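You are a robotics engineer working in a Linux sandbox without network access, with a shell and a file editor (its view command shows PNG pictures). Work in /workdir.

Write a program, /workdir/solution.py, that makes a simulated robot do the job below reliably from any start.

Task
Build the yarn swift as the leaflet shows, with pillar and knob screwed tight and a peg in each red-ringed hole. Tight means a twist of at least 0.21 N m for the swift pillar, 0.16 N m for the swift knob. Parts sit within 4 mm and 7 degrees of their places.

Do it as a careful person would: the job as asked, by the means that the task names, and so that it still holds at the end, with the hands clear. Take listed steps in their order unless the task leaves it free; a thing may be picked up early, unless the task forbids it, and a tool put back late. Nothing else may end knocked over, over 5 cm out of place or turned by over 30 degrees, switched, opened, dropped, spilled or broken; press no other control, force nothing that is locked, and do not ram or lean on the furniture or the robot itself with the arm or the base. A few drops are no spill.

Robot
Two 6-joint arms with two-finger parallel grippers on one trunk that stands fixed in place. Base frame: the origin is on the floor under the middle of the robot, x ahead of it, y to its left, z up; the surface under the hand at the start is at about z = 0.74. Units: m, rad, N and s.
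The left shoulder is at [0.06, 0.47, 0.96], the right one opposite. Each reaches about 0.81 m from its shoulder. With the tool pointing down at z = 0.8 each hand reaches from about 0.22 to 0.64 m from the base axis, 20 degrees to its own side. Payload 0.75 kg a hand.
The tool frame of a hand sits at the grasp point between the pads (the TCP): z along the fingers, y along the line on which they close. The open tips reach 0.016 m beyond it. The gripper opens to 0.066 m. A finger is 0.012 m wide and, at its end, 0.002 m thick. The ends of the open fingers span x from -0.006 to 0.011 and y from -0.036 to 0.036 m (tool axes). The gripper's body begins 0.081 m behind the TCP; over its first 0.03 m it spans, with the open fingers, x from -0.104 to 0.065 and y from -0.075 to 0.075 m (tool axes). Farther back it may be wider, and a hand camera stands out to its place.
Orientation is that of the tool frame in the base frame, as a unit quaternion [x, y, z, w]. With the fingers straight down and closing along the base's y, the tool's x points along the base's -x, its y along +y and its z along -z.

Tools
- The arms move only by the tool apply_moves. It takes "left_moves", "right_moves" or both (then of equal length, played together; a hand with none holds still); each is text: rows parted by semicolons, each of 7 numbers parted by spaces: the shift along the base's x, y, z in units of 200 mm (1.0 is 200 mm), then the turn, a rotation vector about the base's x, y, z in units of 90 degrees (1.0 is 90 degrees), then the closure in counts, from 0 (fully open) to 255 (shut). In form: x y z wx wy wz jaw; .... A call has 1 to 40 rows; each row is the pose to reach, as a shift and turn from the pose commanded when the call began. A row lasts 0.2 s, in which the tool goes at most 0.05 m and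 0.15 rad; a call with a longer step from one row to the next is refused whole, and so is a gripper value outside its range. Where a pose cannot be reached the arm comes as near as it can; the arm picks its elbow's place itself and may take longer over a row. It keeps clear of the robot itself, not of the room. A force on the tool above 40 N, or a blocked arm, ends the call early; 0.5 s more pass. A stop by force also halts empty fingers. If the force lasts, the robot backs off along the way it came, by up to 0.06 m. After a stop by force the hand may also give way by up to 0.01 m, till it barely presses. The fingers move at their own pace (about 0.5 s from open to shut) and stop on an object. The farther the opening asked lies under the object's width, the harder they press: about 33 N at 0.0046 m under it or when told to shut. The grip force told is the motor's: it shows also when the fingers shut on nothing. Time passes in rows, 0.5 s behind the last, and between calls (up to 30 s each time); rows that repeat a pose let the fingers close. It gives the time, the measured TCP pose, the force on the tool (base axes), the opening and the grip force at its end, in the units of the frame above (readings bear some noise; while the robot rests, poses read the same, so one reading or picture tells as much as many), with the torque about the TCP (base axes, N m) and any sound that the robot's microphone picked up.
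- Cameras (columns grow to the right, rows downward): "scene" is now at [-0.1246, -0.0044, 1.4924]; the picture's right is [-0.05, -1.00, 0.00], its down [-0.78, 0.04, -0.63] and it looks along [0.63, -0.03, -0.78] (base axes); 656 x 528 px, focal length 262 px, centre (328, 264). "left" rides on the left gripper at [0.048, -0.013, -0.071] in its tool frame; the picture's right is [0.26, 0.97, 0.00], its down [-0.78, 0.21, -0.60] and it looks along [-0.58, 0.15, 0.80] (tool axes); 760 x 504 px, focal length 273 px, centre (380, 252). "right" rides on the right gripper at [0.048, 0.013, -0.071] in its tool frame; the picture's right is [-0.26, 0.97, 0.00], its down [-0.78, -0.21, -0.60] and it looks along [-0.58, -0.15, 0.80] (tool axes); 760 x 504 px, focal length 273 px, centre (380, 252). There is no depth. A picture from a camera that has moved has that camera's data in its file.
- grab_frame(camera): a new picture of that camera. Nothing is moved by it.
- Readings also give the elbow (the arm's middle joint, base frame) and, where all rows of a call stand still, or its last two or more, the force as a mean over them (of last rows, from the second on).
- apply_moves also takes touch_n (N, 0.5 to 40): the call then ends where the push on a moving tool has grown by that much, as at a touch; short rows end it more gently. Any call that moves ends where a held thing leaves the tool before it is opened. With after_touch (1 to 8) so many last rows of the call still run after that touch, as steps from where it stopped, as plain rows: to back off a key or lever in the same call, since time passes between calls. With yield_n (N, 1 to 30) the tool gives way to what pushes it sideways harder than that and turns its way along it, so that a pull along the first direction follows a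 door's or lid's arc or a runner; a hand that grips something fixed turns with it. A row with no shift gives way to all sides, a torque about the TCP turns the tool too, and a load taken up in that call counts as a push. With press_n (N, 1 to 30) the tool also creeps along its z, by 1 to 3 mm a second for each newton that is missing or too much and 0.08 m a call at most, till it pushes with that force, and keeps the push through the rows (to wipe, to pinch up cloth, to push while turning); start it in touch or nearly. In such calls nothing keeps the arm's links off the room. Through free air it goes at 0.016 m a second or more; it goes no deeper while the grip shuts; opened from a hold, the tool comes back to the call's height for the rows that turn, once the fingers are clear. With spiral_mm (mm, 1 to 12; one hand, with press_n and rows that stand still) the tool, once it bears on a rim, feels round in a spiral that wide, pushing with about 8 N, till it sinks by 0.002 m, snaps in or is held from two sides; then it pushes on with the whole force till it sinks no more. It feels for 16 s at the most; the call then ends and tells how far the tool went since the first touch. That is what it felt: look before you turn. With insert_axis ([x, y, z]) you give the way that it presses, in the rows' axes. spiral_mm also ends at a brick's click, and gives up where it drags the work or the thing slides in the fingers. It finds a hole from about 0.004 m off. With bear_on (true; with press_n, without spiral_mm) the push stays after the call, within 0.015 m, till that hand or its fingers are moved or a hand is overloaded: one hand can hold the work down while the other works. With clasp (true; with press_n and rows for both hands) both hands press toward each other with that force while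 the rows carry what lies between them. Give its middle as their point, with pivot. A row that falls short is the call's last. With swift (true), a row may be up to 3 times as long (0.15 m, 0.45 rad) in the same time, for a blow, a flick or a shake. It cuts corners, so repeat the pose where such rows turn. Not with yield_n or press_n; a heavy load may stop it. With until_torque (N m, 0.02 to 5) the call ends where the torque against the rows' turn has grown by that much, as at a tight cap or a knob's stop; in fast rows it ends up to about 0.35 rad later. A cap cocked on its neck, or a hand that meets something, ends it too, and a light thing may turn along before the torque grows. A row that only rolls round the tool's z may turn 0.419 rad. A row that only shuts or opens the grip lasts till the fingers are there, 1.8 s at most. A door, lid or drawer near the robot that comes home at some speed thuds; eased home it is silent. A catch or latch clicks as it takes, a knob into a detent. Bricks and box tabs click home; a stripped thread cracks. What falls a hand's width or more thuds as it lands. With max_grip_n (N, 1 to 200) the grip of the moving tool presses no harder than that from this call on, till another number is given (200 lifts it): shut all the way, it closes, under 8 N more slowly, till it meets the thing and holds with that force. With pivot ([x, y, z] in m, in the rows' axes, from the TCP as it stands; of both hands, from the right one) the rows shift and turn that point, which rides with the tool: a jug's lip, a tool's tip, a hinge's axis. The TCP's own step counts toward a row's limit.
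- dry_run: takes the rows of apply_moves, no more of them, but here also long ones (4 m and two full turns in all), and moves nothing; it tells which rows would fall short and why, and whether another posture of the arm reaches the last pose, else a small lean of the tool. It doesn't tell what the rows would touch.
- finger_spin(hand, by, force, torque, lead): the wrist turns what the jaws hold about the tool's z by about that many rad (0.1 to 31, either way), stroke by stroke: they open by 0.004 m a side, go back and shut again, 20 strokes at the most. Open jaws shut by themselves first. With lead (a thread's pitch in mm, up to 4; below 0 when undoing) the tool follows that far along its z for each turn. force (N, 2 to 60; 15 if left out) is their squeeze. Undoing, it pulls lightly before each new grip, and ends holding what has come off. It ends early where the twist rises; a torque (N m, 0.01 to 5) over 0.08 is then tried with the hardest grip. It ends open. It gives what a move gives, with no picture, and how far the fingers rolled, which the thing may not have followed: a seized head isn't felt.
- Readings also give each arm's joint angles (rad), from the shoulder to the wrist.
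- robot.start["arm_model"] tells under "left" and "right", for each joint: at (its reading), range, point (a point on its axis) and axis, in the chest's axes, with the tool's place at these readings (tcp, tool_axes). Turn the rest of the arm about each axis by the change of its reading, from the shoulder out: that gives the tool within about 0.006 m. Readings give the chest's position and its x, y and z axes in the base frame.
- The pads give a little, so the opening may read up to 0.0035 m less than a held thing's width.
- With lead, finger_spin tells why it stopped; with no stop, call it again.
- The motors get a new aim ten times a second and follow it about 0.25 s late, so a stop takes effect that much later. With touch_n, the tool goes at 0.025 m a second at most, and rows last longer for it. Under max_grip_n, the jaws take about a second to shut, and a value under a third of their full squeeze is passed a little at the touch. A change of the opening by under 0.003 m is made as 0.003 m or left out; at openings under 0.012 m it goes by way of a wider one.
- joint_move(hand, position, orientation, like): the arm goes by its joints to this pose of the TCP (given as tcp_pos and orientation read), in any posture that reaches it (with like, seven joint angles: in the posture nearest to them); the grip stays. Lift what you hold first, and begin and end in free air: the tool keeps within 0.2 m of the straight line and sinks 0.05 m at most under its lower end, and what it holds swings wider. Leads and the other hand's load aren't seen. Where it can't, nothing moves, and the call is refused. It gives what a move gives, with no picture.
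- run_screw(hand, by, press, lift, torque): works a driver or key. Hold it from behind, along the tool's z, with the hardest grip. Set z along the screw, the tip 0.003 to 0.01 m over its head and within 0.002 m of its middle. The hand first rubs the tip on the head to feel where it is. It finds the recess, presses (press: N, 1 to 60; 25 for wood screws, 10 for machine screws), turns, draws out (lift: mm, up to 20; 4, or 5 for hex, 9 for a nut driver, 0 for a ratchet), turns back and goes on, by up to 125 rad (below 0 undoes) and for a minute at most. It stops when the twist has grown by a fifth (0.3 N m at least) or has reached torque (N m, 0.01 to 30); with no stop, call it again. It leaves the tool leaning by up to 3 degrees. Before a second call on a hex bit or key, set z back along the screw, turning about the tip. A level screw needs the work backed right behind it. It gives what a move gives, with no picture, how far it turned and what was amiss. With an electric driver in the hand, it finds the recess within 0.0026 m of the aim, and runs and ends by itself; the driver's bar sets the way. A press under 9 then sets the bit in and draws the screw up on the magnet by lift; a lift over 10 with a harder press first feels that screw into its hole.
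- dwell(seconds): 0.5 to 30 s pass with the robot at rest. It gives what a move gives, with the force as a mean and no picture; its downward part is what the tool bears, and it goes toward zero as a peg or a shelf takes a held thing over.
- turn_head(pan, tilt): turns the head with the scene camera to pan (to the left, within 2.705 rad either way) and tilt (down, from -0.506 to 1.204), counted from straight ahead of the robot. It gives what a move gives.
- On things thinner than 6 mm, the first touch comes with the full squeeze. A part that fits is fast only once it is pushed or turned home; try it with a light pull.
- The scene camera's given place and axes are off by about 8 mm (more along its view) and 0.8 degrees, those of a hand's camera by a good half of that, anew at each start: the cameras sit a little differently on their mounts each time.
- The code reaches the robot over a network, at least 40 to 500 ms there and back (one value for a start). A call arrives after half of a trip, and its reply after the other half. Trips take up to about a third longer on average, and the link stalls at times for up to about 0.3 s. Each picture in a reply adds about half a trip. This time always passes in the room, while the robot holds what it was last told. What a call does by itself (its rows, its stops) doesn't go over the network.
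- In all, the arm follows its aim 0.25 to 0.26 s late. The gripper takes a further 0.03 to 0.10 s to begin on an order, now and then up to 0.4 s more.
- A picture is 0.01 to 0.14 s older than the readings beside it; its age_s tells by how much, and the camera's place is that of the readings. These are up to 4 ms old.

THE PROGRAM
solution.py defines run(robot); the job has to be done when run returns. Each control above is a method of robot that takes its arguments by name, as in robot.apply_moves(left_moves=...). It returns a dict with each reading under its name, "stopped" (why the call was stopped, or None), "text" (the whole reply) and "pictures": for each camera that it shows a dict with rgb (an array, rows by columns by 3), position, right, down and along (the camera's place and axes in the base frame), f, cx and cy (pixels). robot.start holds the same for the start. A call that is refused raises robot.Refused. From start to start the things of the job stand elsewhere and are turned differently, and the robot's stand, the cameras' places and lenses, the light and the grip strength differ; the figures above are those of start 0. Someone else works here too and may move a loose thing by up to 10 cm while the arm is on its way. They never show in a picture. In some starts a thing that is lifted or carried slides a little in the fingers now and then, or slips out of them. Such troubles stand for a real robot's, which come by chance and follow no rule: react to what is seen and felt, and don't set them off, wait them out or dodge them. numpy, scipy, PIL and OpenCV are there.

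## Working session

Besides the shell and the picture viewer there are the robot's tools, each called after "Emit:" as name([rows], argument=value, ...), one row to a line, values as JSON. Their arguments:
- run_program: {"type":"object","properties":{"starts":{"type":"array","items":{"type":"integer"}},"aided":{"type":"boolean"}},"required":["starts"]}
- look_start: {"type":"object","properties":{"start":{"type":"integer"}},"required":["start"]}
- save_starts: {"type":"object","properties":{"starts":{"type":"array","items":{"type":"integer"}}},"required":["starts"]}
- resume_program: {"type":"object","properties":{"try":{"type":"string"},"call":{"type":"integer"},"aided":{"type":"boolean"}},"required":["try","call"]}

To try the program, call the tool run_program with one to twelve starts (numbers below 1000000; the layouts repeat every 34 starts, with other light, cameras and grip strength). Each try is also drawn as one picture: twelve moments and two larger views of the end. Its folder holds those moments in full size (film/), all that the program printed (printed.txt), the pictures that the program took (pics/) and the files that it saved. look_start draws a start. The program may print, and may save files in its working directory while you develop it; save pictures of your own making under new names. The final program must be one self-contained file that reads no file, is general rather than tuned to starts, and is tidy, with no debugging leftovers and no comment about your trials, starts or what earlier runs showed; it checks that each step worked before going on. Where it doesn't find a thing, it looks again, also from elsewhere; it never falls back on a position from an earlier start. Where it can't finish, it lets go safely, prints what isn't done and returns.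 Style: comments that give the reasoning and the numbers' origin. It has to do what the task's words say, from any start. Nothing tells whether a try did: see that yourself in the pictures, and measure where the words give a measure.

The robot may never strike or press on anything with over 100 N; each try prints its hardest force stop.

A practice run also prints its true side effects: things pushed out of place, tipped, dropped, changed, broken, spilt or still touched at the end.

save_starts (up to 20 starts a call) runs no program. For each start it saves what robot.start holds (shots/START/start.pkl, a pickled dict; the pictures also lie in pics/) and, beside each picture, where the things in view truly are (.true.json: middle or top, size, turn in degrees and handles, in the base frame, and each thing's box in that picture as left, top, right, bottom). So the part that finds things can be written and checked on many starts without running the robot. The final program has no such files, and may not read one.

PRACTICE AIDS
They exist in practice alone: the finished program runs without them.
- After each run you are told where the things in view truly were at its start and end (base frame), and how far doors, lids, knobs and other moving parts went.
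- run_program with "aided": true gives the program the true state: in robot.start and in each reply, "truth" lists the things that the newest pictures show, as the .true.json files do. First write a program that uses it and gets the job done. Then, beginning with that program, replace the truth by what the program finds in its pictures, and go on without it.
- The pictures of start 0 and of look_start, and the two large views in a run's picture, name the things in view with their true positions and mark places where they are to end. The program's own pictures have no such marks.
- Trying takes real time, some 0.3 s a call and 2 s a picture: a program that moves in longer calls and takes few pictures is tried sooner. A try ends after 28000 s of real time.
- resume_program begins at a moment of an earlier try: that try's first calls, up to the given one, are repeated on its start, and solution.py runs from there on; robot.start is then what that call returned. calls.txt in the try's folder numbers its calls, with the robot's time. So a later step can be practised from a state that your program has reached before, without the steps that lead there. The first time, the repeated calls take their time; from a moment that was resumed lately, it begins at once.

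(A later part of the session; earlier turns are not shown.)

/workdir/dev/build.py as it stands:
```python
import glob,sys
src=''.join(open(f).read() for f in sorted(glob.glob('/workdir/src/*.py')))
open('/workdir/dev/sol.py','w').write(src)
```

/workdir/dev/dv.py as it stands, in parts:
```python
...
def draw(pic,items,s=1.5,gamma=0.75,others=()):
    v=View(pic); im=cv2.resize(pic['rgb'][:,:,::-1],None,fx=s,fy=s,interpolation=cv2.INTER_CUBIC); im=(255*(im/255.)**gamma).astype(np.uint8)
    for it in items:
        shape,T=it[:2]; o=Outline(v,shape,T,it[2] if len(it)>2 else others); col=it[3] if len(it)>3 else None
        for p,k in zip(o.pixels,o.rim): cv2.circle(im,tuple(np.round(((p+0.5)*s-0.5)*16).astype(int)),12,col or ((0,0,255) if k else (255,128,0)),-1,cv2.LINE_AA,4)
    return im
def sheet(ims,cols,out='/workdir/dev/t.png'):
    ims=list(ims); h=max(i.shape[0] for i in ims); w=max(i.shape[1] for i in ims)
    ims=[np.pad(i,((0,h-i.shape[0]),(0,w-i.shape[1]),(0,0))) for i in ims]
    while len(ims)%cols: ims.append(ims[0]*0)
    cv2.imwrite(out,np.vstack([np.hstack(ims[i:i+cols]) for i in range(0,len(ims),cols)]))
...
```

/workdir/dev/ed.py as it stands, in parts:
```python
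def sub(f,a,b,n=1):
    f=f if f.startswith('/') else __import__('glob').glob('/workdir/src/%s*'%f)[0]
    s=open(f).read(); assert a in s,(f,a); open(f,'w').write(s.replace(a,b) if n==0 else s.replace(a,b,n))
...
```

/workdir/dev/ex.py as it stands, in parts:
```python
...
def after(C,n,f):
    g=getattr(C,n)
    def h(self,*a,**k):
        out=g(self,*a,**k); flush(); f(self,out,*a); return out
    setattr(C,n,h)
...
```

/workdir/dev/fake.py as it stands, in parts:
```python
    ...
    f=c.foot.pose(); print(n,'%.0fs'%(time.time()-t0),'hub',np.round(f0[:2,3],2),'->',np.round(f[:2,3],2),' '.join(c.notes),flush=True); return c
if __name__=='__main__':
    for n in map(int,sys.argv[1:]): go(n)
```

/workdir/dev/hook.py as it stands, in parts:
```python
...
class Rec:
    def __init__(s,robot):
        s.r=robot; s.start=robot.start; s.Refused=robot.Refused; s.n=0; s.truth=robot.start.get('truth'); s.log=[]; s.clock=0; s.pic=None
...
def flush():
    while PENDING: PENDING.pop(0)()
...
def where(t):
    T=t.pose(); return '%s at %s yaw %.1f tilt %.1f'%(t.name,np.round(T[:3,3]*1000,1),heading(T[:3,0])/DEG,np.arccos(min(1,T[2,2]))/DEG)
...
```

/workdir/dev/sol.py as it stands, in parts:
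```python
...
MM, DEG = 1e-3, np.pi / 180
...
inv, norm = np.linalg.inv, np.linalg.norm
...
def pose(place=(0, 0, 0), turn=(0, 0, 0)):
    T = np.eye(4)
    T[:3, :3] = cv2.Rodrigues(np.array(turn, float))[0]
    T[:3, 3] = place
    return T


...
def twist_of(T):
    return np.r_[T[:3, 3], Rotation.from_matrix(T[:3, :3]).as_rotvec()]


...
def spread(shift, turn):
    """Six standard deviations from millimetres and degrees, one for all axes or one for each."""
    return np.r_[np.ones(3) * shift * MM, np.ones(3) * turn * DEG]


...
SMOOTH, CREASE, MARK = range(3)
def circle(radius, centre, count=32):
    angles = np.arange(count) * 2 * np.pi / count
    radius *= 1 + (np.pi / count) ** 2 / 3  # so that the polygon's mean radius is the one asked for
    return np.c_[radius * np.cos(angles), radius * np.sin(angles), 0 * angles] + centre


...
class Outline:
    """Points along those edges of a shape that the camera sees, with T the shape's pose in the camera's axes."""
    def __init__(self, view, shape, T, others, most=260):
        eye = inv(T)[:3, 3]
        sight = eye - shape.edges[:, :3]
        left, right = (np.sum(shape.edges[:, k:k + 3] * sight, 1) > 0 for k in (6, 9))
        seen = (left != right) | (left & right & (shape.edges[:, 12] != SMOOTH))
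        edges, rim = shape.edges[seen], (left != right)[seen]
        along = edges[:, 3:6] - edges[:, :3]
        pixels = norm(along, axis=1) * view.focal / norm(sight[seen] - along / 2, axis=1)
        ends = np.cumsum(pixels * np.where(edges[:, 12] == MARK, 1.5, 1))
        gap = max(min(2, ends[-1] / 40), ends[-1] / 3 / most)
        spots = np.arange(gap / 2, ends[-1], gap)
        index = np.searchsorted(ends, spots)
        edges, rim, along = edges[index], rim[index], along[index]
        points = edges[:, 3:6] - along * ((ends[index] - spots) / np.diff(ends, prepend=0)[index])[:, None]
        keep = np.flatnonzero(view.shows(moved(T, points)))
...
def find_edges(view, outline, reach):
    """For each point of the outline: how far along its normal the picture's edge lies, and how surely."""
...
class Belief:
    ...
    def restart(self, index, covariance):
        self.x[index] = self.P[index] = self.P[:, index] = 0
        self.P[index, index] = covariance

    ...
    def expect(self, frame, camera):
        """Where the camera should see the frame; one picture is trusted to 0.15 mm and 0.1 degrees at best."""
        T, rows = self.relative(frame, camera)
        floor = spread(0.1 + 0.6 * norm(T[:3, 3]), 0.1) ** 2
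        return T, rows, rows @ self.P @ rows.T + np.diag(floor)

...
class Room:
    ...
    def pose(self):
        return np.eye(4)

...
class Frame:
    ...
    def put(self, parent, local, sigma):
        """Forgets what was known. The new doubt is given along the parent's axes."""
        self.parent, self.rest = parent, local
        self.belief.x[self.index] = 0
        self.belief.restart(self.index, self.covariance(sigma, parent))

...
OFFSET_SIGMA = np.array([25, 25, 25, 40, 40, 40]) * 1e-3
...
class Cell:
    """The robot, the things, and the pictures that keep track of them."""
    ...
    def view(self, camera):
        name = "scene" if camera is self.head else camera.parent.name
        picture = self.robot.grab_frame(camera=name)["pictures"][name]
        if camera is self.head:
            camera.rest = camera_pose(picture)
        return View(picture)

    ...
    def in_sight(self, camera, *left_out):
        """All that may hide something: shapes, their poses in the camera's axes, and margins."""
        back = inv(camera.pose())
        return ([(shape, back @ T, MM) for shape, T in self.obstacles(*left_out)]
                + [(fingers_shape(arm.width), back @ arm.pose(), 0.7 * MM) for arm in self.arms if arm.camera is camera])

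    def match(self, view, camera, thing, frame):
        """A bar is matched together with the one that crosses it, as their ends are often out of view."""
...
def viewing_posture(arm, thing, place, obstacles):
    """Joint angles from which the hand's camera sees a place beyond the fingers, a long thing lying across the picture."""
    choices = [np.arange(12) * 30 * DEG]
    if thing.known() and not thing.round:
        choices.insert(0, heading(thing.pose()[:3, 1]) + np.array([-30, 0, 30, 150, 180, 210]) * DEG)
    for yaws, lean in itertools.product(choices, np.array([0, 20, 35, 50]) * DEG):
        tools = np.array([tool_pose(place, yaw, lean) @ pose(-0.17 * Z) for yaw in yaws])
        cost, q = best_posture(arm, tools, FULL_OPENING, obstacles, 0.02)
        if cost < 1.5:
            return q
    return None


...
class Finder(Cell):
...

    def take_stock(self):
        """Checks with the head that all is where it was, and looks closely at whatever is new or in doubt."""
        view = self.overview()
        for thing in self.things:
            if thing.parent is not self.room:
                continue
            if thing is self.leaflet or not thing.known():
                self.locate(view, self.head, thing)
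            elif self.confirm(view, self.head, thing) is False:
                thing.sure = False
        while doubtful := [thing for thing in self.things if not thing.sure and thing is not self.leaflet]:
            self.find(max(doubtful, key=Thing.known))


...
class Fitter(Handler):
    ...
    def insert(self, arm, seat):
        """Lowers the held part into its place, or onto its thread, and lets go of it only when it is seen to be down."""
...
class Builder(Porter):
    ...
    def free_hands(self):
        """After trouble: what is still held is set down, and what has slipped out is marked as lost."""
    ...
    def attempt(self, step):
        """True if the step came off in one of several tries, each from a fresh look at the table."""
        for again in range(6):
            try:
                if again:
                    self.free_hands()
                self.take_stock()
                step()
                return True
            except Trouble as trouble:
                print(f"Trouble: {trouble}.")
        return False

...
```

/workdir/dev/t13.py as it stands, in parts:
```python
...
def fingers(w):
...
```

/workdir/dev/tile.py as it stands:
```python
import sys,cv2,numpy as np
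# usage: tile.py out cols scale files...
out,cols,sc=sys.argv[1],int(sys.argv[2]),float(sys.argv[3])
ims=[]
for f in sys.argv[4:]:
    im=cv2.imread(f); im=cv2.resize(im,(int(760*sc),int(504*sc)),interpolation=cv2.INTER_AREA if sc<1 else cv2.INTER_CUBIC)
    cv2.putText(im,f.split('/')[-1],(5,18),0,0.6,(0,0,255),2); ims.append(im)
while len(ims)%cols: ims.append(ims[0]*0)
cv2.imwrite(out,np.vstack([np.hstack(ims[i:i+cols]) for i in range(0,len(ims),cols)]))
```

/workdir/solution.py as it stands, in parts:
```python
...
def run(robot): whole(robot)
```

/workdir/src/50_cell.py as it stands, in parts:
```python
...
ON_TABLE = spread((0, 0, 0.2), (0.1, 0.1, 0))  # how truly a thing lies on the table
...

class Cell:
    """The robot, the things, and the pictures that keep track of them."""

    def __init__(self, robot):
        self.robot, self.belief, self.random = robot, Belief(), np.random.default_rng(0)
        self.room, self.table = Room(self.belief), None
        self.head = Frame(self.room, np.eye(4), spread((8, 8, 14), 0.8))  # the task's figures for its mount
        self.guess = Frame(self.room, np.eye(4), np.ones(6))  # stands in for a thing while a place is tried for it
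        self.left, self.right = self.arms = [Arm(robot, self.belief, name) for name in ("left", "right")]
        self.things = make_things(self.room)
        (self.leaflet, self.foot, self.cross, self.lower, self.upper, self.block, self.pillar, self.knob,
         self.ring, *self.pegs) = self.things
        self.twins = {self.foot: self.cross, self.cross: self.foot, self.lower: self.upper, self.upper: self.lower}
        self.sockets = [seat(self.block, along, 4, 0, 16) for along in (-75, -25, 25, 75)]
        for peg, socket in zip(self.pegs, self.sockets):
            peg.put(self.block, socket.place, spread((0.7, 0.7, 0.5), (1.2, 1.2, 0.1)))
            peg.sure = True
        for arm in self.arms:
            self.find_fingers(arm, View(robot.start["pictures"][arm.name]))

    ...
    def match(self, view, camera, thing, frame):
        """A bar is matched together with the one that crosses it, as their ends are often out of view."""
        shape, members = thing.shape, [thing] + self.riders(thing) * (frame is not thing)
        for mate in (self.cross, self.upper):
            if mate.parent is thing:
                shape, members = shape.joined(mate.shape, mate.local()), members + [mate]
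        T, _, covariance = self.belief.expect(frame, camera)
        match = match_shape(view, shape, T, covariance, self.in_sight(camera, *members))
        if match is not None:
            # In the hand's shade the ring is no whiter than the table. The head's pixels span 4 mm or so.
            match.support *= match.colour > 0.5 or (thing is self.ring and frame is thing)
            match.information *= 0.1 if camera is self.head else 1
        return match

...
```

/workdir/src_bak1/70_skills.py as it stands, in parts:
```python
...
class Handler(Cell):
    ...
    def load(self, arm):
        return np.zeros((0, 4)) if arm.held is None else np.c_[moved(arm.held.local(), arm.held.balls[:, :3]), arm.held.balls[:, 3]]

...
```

View /workdir/dev/t.png

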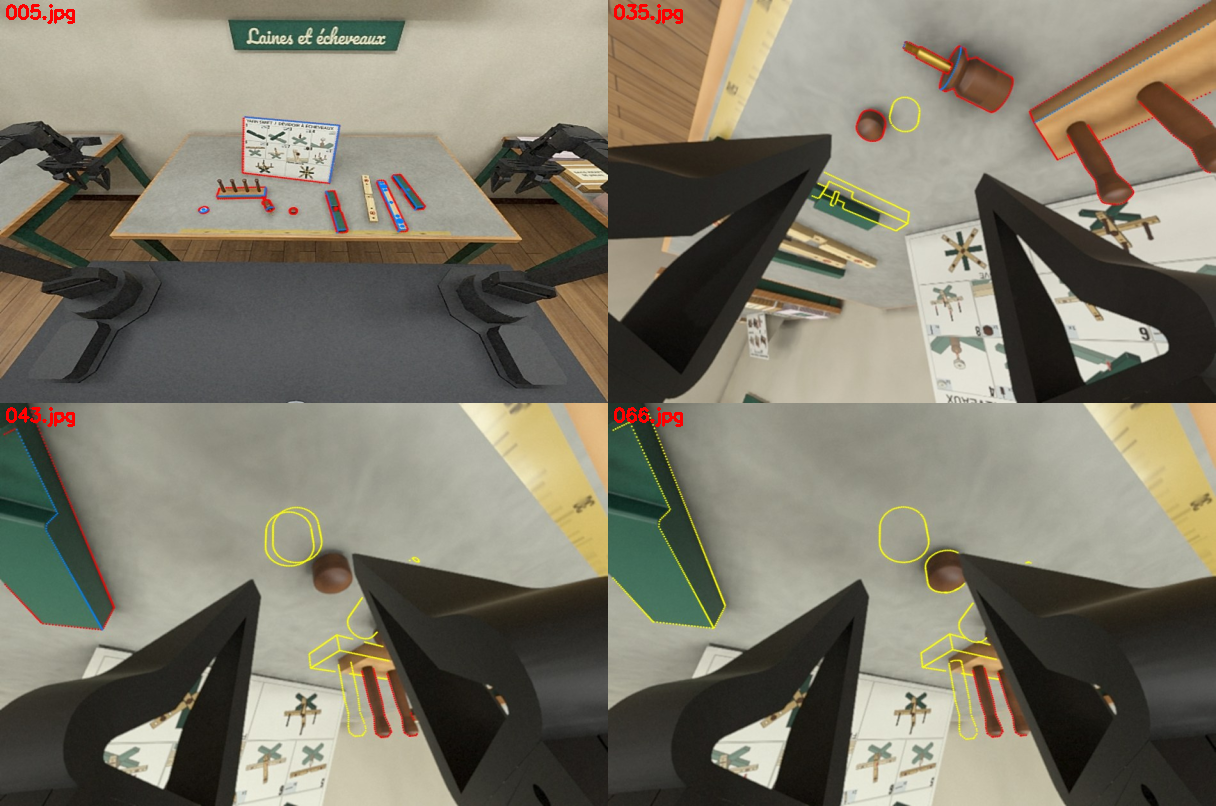

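```bash
cd /workdir; export OMP_NUM_THREADS=1; R=runs/031_start6/ov; python3 dev/tile.py dev/t.png 2 0.8 $R/021.jpg $R/026.jpg $R/008.jpg $R/014.jpg; cat runs/031_start6/printed.txt | tail -30; cat dev/dv.py | head -60; ls dev
```

```text
Trouble: the right camera does not show the knob where it should be.
Trouble: the right camera does not show the knob where it should be.
Trouble: the right camera does not show the knob where it should be.
Trouble: the right camera does not show the knob where it should be.
Trouble: the right camera does not show the knob where it should be.
Trouble: the right camera does not show the knob where it should be.
Not done: the feet crossed, the pillar screwed tight, the ring put on, the lower arm put on, the upper arm put on, the knob screwed tight, the arms set to their angle, the pegs put in, the arms' angle checked.
import sys,pickle,time; sys.path.insert(0,'/workdir/dev')
from sol import *
np.set_printoptions(precision=2,suppress=True,linewidth=200)
def draw(pic,items,s=1.5,gamma=0.75,others=()):
    v=View(pic); im=cv2.resize(pic['rgb'][:,:,::-1],None,fx=s,fy=s,interpolation=cv2.INTER_CUBIC); im=(255*(im/255.)**gamma).astype(np.uint8)
    for it in items:
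        shape,T=it[:2]; o=Outline(v,shape,T,it[2] if len(it)>2 else others); col=it[3] if len(it)>3 else None
        for p,k in zip(o.pixels,o.rim): cv2.circle(im,tuple(np.round(((p+0.5)*s-0.5)*16).astype(int)),12,col or ((0,0,255) if k else (255,128,0)),-1,cv2.LINE_AA,4)
    return im
def sheet(ims,cols,out='/workdir/dev/t.png'):
    ims=list(ims); h=max(i.shape[0] for i in ims); w=max(i.shape[1] for i in ims)
    ims=[np.pad(i,((0,h-i.shape[0]),(0,w-i.shape[1]),(0,0))) for i in ims]
    while len(ims)%cols: ims.append(ims[0]*0)
    cv2.imwrite(out,np.vstack([np.hstack(ims[i:i+cols]) for i in range(0,len(ims),cols)]))
SIDE={'left':-1,'right':1}
def Q(rd,h): return np.delete(np.array(rd[h+'_joint angles']),2)
__pycache__
build.py
cams.pkl
colors.py
cp_a.pkl
cp_b.pkl
cp_c.pkl
cp_d.pkl
cp_e.pkl
cp_g.pkl
cp_h.pkl
cp_i.pkl
cp_j.pkl
cp_k.pkl
cp_l.pkl
cp_m.pkl
dv.py
ed.py
ex.py
f0.txt
f1.txt
fake.py
fall.sh
fing.pkl
fk
hook.py
k0.py
keep.pkl
lay.py
layouts.pkl
lib0.py
m0.png
m1.png
m2.png
mont.py
off.py
prof.py
res.pkl
scenes.pkl
sk.py
sol.py
t.png
t1.py
t10.py
t11.py
t12.py
t13.py
t14.py
t15.py
t16.py
t17.py
t18.py
t19.py
t2.png
t2.py
t20.py
t21.py
t22.py
t23.py
t24.py
t25.py
t26.py
t27.py
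t28.py
t29.py
t3.py
t30.py
t31.py
t4.py
t5.py
t6.py
t7.py
t8.py
t9.py
tile.py
top.py
v0.py
x_pillar.py
```

View /workdir/dev/t.png

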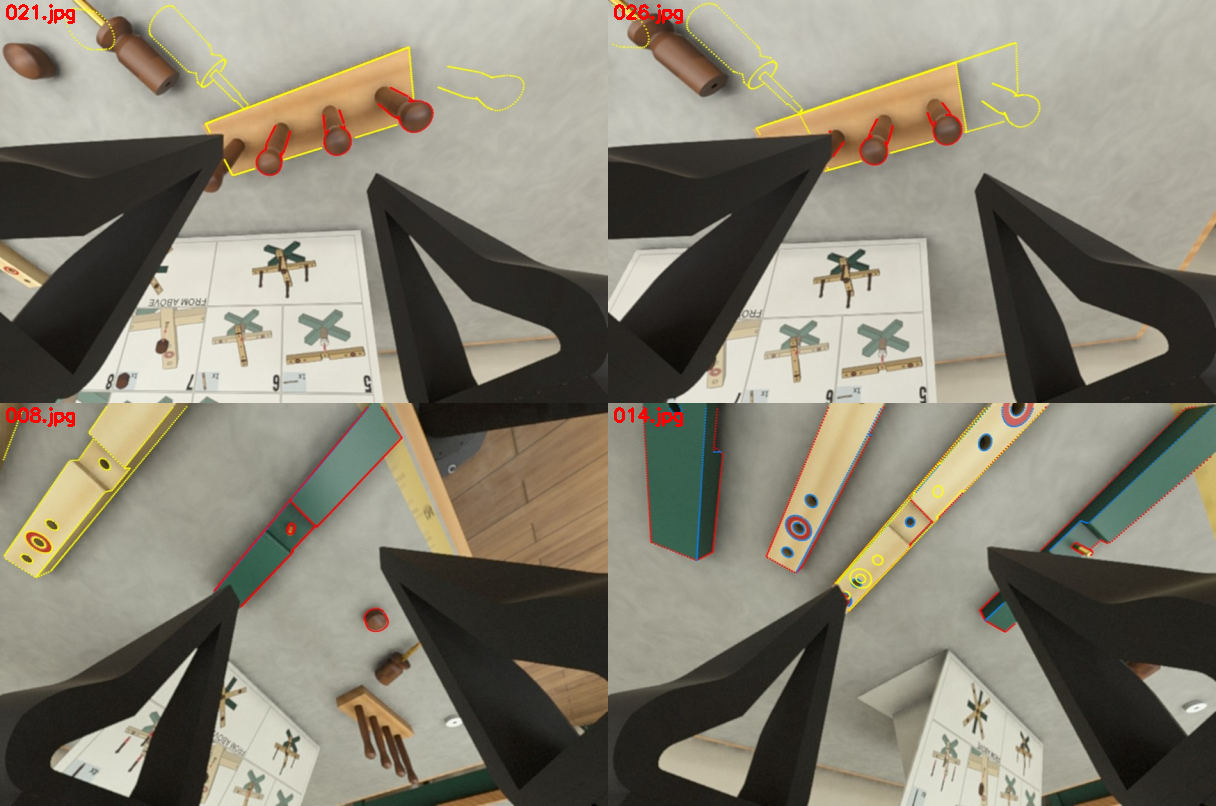

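```bash
cd /workdir; export OMP_NUM_THREADS=1; cat > dev/replay.py <<'EOF'
"""replays a recorded try offline; stops at a given call"""
from ex import *
class Stop(BaseException): pass
class Refused(Exception): pass
class Tape:
    def __init__(s,run,upto):
        s.start,s.tape=pickle.load(open('/workdir/runs/%s/rec.pkl'%run,'rb')); s.k=0; s.upto=upto; s.Refused=Refused
    def __getattr__(s,name):
        if name.startswith('__'): raise AttributeError(name)
        def call(**kw):
            if s.k>=s.upto: raise Stop()
            n,k,out=s.tape[s.k]; s.k+=1
            if n!=name: print('DIVERGED at',s.k,n,name); raise Stop()
            return out
        return call
CELLS=[]
after(Builder,'__init__',lambda s,o,*a:CELLS.append(s))
def replay(run,upto,at_picture=True):
    """the cell just after picture `upto` was taken"""
    os.makedirs('/tmp/rp',exist_ok=True); os.chdir('/tmp/rp')
    robot=Rec(Tape(run,upto)); view=Cell.view
    def v(self,camera):
        out=view(self,camera)
        if at_picture and robot.n>=upto: self.last=(out,camera); raise Stop()
        return out
    Cell.view=v
    try: sol.run(robot)
    except Stop: pass
    finally: Cell.view=view
    flush()
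    return CELLS[-1]
EOF
cat > dev/t32.py <<'EOF'
from replay import *
c=replay('031_start6',21); v,cam=c.last
for t in (c.block,):
    T,rows,cov=c.belief.expect(t,cam)
    print('sd',np.sqrt(np.diag(cov))*1000)
    w,V=np.linalg.eigh(cov); print(np.sqrt(w)*1000); print(V)
    m=c.match(v,cam,t,t); d=twist_of(inv(T)@m.T); print('drift',d*1000,m.surprise, V.T@d/np.sqrt(w))
    print('match sd',np.sqrt(np.diag(inv(m.information+1e-3*np.eye(6))))*1000)
    print(where(t))
    sheet([draw(c.robot.pic,[(t.shape,T,[],(255,0,255)),(t.shape,m.T,c.in_sight(cam,t))],2)],1)
import json,glob
for f in glob.glob('/workdir/shots/6/pics/*scene*.true.json'):
    for t in json.load(open(f)): print({k:v for k,v in t.items() if k in('name','centre','size','yaw')})
EOF
python3 dev/t32.py
```

```text
   look 5 H ?leaflet 99/98/80 z1.2 d10.4 | ?foot 94/88/96 z0.3 d2.7 | ?cross 96/90/99 z0.5 d5.2 | ?lower 88/83/87 z0.4 d3.7 | upper 89/83/88 z0.2 d1.3 | ?block 91/89/96 z1.1 d3.3 | ?pillar 85/82/53 z1.0 d3.8 | ?knob 100/93/96 z0.2 d1.0 | ?ring 86/82/98 z0.6 d3.0
>> find #5 t=6 studded foot
   look 8 r foot 80/73/99 z2.8 d17.3 | ?foot 82/76/99 z2.8 d10.9 | **lower 98/97/93 z7.8 d12.6 | **upper 44/0/70 z3.0 d8.9 | knob 67/55/99 z1.8 d6.3
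>> find #8 t=13 cross foot
   look 11 r cross 75/71/97 z3.7 d7.7 | ?cross 75/72/98 z3.4 d4.9 | upper 93/92/99 z1.0 d1.4
>> find #11 t=18 lower arm
   look 14 r lower 82/78/77 z2.3 d2.5 | **?lower 42/14/86 z1.7 d2.7 | upper 80/74/92 z2.3 d1.5 | cross 92/91/99 z2.5 d1.6 | foot 86/78/97 z3.3 d2.5
>> find #14 t=23 upper arm
   look 17 r upper 77/68/77 z1.9 d2.3 | **?upper 41/16/85 z2.3 d9.5 | lower 90/81/78 z1.8 d0.9 | cross 90/69/97 z2.0 d0.9 | foot 97/93/96 z2.4 d1.2
>> find #17 t=27 peg block
   look 21 l 
sd [20.66 19.94 19.58 55.8  43.75 59.61]
[ 4.06 12.49 14.46 43.09 60.02 62.84]
[[-0.37 -0.84  0.12  0.33 -0.12 -0.12]
 [-0.83  0.37  0.28 -0.15  0.05 -0.28]
 [ 0.24 -0.01  0.94  0.   -0.    0.22]
 [ 0.32 -0.15  0.12 -0.37  0.04 -0.85]
 [-0.14 -0.34 -0.05 -0.85  0.05  0.37]
 [ 0.    0.1  -0.   -0.1  -0.99 -0.01]]
drift [   2.68  -14.33   -2.71 -108.81  -34.4    57.76] 5.870564007895021 [-4.84  2.09 -1.19  1.55 -1.06  1.3 ]
match sd [0.29 0.08 0.49 5.33 8.54 0.88]
peg block at [586.2 262.7 740. ] yaw 92.1 tilt 0.0Traceback (most recent call last):
  File "/workdir/dev/t32.py", line 13, in <module>
    for t in json.load(open(f)): print({k:v for k,v in t.items() if k in('name','centre','size','yaw')})
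                                                       ^^^^^^^
AttributeError: 'str' object has no attribute 'items'
```

View /workdir/dev/t.png

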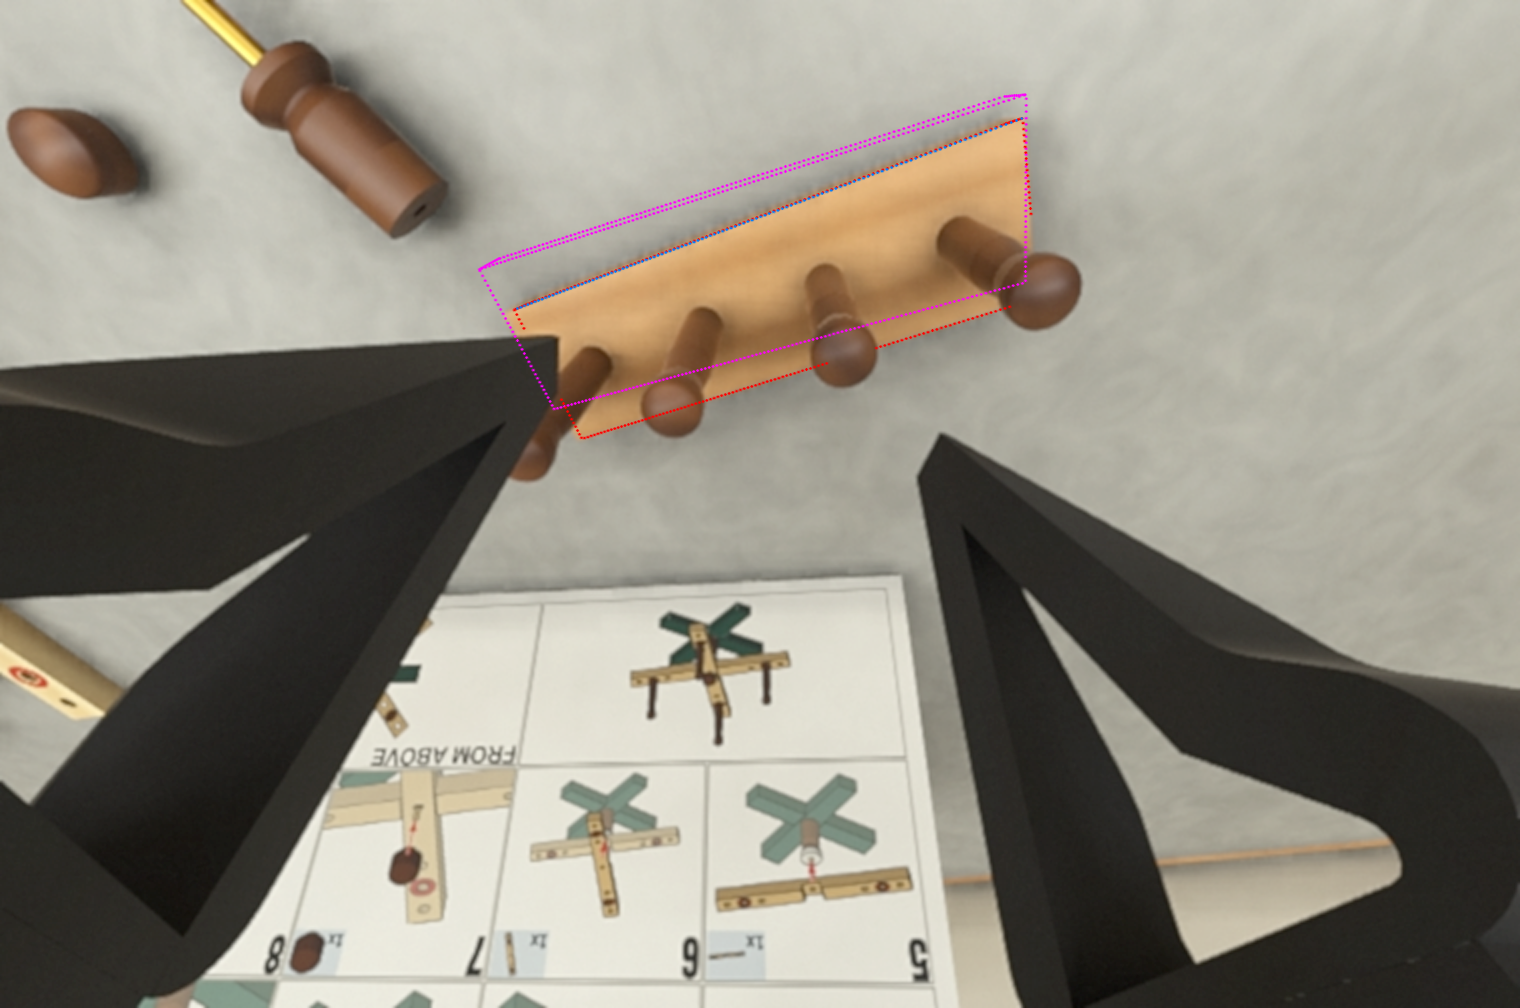

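```bash
cd /workdir; export OMP_NUM_THREADS=1; cat > dev/t32.py <<'EOF'
from replay import *
ims=[]
for n,name in ((8,'foot'),(11,'cross'),(14,'lower'),(17,'upper')):
    c=replay('031_start6',n); v,cam=c.last; t=getattr(c,name)
    T,rows,cov=c.belief.expect(t,cam)
    m=c.match(v,cam,t,t); d=twist_of(inv(T)@m.T); print('drift',d*1000,m.surprise,m.support)
    print('match sd',np.sqrt(np.diag(inv(m.information+1e-3*np.eye(6))))*1000)
    im=draw(c.robot.pic,[(t.shape,m.T,c.in_sight(cam,t))],2)
    o=Outline(v,t.shape,m.T,c.in_sight(cam,t)); a=(o.pixels.min(0)*2-30).clip(0).astype(int); b=(o.pixels.max(0)*2+30).astype(int)
    ims.append(im[a[1]:b[1],a[0]:b[0]])
sheet(ims,2)
EOF
python3 dev/t32.py | grep -v "look\|>>"
```

```text
drift [ 16.73   2.37  -3.74  54.97 -27.23  19.65] 2.812552797014396 0.8020868474925663
match sd [0.2  0.16 0.75 8.2  9.43 1.16]
drift [-5.52 -4.52  2.99 20.01 -3.96  8.61] 3.6926609064610676 0.7588522481659595
match sd [0.2  0.15 0.26 7.01 4.86 0.98]
drift [-0.61 -0.19  2.44  3.05  5.63 11.47] 2.3131229908338566 0.824863322931443
match sd [0.14 0.17 0.3  9.61 5.75 1.28]
drift [-1.01 -0.1   2.1  -2.61  2.16 -1.21] 1.9196373020415287 0.7727236222172219
match sd [ 0.14  0.31  0.32 17.07  5.96  1.22]
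```

View /workdir/dev/t.png

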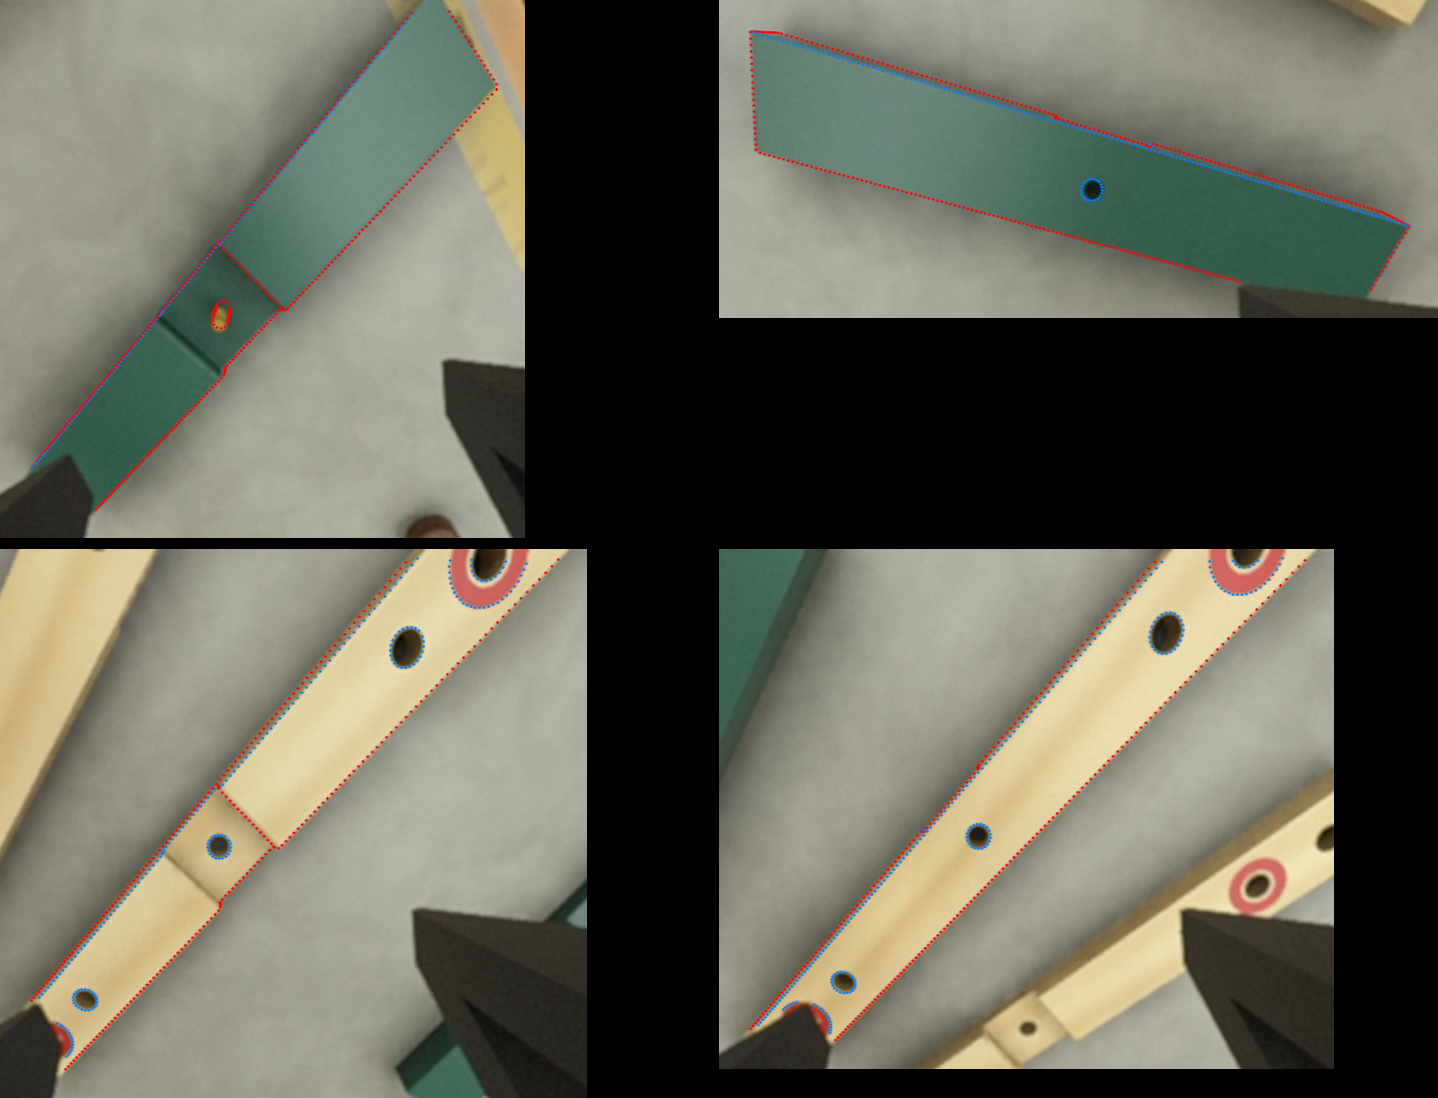

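```bash
cd /workdir; export OMP_NUM_THREADS=1; cat dev/ed.py; cat dev/t30.py; cat > /tmp/e.py <<'EOF'
import sys; sys.path.insert(0,'/workdir/dev')
from ed import *
sub('30','''        left, right = (np.sum(shape.edges[:, k:k + 3] * sight, 1) > 0 for k in (6, 9))
        seen = (left != right) | (left & right & (shape.edges[:, 12] != SMOOTH))
        edges, rim = shape.edges[seen], (left != right)[seen]
''','''        # How many pixels 15 mm of each face span. A crease too near the rim would be drawn onto the rim's edge.
        left, right = (np.sum(shape.edges[:, k:k + 3] * sight, 1) / np.sum(sight ** 2, 1) * 0.015 * view.focal for k in (6, 9))
        rim = (left > 0) != (right > 0)
        seen = rim | (np.minimum(left, right) > np.choose(shape.edges[:, 12].astype(int), (np.inf, 4, 0)))
        edges, rim = shape.edges[seen], rim[seen]
''')
sub('60','np.array([0, 20, 35, 50]) * DEG','np.array([20, 35, 0, 50]) * DEG')
sub('60','''    """Joint angles from which the hand's camera sees a place beyond the fingers, a long thing lying across the picture."""''',
'''    """Joint angles from which the hand's camera sees a place beyond the fingers.

    A long thing is best seen aslant, so that its side shows, and lying across the picture."""''')
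sub('50','''            match.support *= match.colour > 0.5 or (thing is self.ring and frame is thing)
''','''            match.support *= match.colour > 0.5 or (thing is self.ring and frame is thing)
            match.support *= thing not in self.pegs or norm(match.T[:3, 3] - T[:3, 3]) < 0.02  # else it may be the next peg
''')
sub('65','''    def take_stock(self):''','''    def start_afresh(self):
        """Forgets what was learnt about the joints and the head, in case that a false match has spoilt it."""
        for index, sigma in [(arm.offset, OFFSET_SIGMA) for arm in self.arms] + [(self.head.index, HEAD_SIGMA)]:
            self.belief.restart(index, np.diag(sigma ** 2))
        for thing in self.things:
            if thing.parent is self.room:
                thing.put(self.room, thing.pose(), ON_TABLE + spread((15, 15, 0), (0, 0, 5)))
                thing.sure = False

    def take_stock(self):''')
sub('50','''np.eye(4), spread((8, 8, 14), 0.8))  # the task's figures for its mount''','''np.eye(4), HEAD_SIGMA)''')
sub('50','''

class Cell:''','''HEAD_SIGMA = spread((8, 8, 14), 0.8)  # the task's figures for the head camera's mount


class Cell:''')
sub('80','''        for again in range(6):
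            try:
                if again:
                    self.free_hands()
''','''        for again in range(8):
            try:
                if again:
                    self.free_hands()
                if again % 4 == 3:
                    self.start_afresh()
''')
EOF
python3 /tmp/e.py; python3 dev/build.py; python3 dev/t32.py | grep -v ">>"; head -12 src/50_cell.py
```

```text
def sub(f,a,b,n=1):
    f=f if f.startswith('/') else __import__('glob').glob('/workdir/src/%s*'%f)[0]
    s=open(f).read(); assert a in s,(f,a); open(f,'w').write(s.replace(a,b) if n==0 else s.replace(a,b,n))
def between(f,a,b,new):
    f=f if f.startswith('/') else __import__('glob').glob('/workdir/src/%s*'%f)[0]
    s=open(f).read(); i=s.index(a); j=s.index(b,i) if b else len(s); open(f,'w').write(s[:i]+new+s[j:])
from dv import *
import sol
for s in map(int,sys.argv[1:]):
    st=pickle.load(open('/workdir/shots/%d/start.pkl'%s,'rb')); pic=st['pictures']['scene']
    class R: start=st; grab_frame=staticmethod(lambda camera:{'pictures':{'scene':pic}})
    c=Builder(R); v=c.view(c.head); c.table=find_table(v,c.head.pose()); print('start',s,'f',pic['f'])
    m0=c.match
    def mm(view,camera,thing,frame):
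        m=m0(view,camera,thing,frame); 
        print('' if m is None else ' %d/%d/%d z%.1f'%(m.support*100,m.weakest*100,m.colour*100,m.surprise),end=''); return m
    c.match=mm
    for t in c.things:
        if t.parent is c.room and not t.known(): print('  ',t.name,end=':'); ok=c.locate(v,c.head,t); print(' ->',ok,np.round(t.middle(),2),np.round(c.belief.x[c.head.index]*1000))
   look 5 H ?leaflet 99/97/80 z1.2 d10.2 | ?foot 98/88/94 z0.4 d3.4 | ?cross 98/93/99 z0.6 d6.8 | ?lower 89/84/87 z0.4 d3.4 | upper 89/82/88 z0.1 d0.9 | ?block 89/86/96 z0.3 d4.2 | ?pillar 78/75/51 z0.9 d4.9 | ?knob 100/94/96 z0.5 d3.0 | ?ring 81/79/98 z0.5 d2.3
   look 8 r 
drift [ 16.05   3.33  -5.33  47.02 -22.38  21.92] 2.3632836902589163 0.7558139736088239
match sd [ 0.21  0.14  1.   11.24 10.94  1.51]
   look 5 H ?leaflet 99/97/80 z1.2 d10.2 | ?foot 98/88/94 z0.4 d3.4 | ?cross 98/93/99 z0.6 d6.8 | ?lower 89/84/87 z0.4 d3.4 | upper 89/82/88 z0.1 d0.9 | ?block 89/86/96 z0.3 d4.2 | ?pillar 78/75/51 z0.9 d4.9 | ?knob 100/94/96 z0.5 d3.0 | ?ring 81/79/98 z0.5 d2.3
   look 8 r foot 75/69/99 z2.4 d17.2 | ?foot 80/76/99 z2.8 d38.4 | **lower 96/95/93 z7.5 d13.1 | **upper 58/0/70 z3.2 d9.3 | knob 97/93/99 z1.5 d4.0
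   look 11 r 
drift [-6.28 -2.98  4.83  9.58  7.23 11.91] 3.7450801753328573 0.7488271104045481
match sd [ 0.25  0.16  0.33 10.75  5.79  1.44]
   look 5 H ?leaflet 99/97/80 z1.2 d10.2 | ?foot 98/88/94 z0.4 d3.4 | ?cross 98/93/99 z0.6 d6.8 | ?lower 89/84/87 z0.4 d3.4 | upper 89/82/88 z0.1 d0.9 | ?block 89/86/96 z0.3 d4.2 | ?pillar 78/75/51 z0.9 d4.9 | ?knob 100/94/96 z0.5 d3.0 | ?ring 81/79/98 z0.5 d2.3
   look 8 r foot 75/69/99 z2.4 d17.2 | ?foot 80/76/99 z2.8 d38.4 | **lower 96/95/93 z7.5 d13.1 | **upper 58/0/70 z3.2 d9.3 | knob 97/93/99 z1.5 d4.0
   look 11 r cross 74/70/99 z3.7 d8.5 | ?cross 75/69/98 z3.5 d5.5 | upper 89/85/99 z0.9 d0.7
   look 14 r 
drift [-0.88 -0.81  3.12  5.12  9.25 13.98] 2.912790754207472 0.7996166270932508
match sd [ 0.13  0.17  0.3  11.47  6.09  1.51]
   look 5 H ?leaflet 99/97/80 z1.2 d10.2 | ?foot 98/88/94 z0.4 d3.4 | ?cross 98/93/99 z0.6 d6.8 | ?lower 89/84/87 z0.4 d3.4 | upper 89/82/88 z0.1 d0.9 | ?block 89/86/96 z0.3 d4.2 | ?pillar 78/75/51 z0.9 d4.9 | ?knob 100/94/96 z0.5 d3.0 | ?ring 81/79/98 z0.5 d2.3
   look 8 r foot 75/69/99 z2.4 d17.2 | ?foot 80/76/99 z2.8 d38.4 | **lower 96/95/93 z7.5 d13.1 | **upper 58/0/70 z3.2 d9.3 | knob 97/93/99 z1.5 d4.0
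   look 11 r cross 74/70/99 z3.7 d8.5 | ?cross 75/69/98 z3.5 d5.5 | upper 89/85/99 z0.9 d0.7
   look 14 r lower 79/78/77 z2.9 d3.3 | **?lower 40/14/86 z1.1 d4.4 | upper 80/73/92 z1.0 d1.1 | cross 91/91/99 z3.3 d2.7 | foot 90/81/97 z2.6 d2.2
   look 17 r 
drift [-0.72 -0.57  1.96 -2.68  0.97 -0.13] 1.838081701238235 0.7505289054288264
match sd [ 0.13  0.26  0.34 17.39  6.6   1.57]
# ---------------------------------------------------------------- the workplace

ON_TABLE = spread((0, 0, 0.2), (0.1, 0.1, 0))  # how truly a thing lies on the table
PLAY = spread((0.3, 0.3, 0.2), (0.5, 0.5, 0.7))  # how truly a fitted part sits
HEAD_SIGMA = spread((8, 8, 14), 0.8)  # the task's figures for the head camera's mount


class Cell:
    """The robot, the things, and the pictures that keep track of them."""

    def __init__(self, robot):
        self.robot, self.belief, self.random = robot, Belief(), np.random.default_rng(0)
```

```bash
cd /workdir; export OMP_NUM_THREADS=1; cat > dev/t32.py <<'EOF'
from replay import *
ims=[]
def resid(pic,v,shape,T,oth,s=3):
    o=Outline(v,shape,T,oth); off,w,col=find_edges(v,o,3)
    im=cv2.resize(pic['rgb'][:,:,::-1],None,fx=s,fy=s,interpolation=cv2.INTER_CUBIC); im=(255*(im/255.)**0.7).astype(np.uint8)
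    P=lambda p:tuple(np.round(((p+0.5)*s-0.5)*16).astype(int))
    for p,n,d,ww in zip(o.pixels,o.normals,off,w):
        cv2.circle(im,P(p),14,(0,255,0) if ww>0 and abs(d)<0.9 else (0,0,255),-1,cv2.LINE_AA,4)
        if ww>0: cv2.line(im,P(p),P(p+n*d*4),(255,0,255),1,cv2.LINE_AA,4)
    a=(o.pixels.min(0)*s-40).clip(0).astype(int); b=(o.pixels.max(0)*s+40).astype(int)
    return im[a[1]:b[1],a[0]:b[0]]
if __name__=='__main__':
  for n,name in ((8,'foot'),(11,'cross')):
    c=replay('031_start6',n); v,cam=c.last; t=getattr(c,name)
    T,rows,cov=c.belief.expect(t,cam)
    m=c.match(v,cam,t,t); d=twist_of(inv(T)@m.T); print('drift',d*1000,m.surprise,m.support,'eye',inv(m.T)[:3,3]*1000,c.robot.pic['f'],c.robot.pic['cx'],c.robot.pic['cy'])
    ims.append(resid(c.robot.pic,v,t.shape,m.T,c.in_sight(cam,t)))
  sheet(ims,2)
EOF
python3 dev/t32.py | grep -v ">>\|look"
```

```text
drift [ 16.05   3.33  -5.33  47.02 -22.38  21.92] 2.3632836902589163 0.7558139736088239 eye [-49.95 -26.26 255.15] 273.2 380.0 252.0
drift [-6.28 -2.98  4.83  9.58  7.23 11.91] 3.7450801753328573 0.7488271104045481 eye [ 22.08 -40.31 237.95] 273.2 380.0 252.0
```

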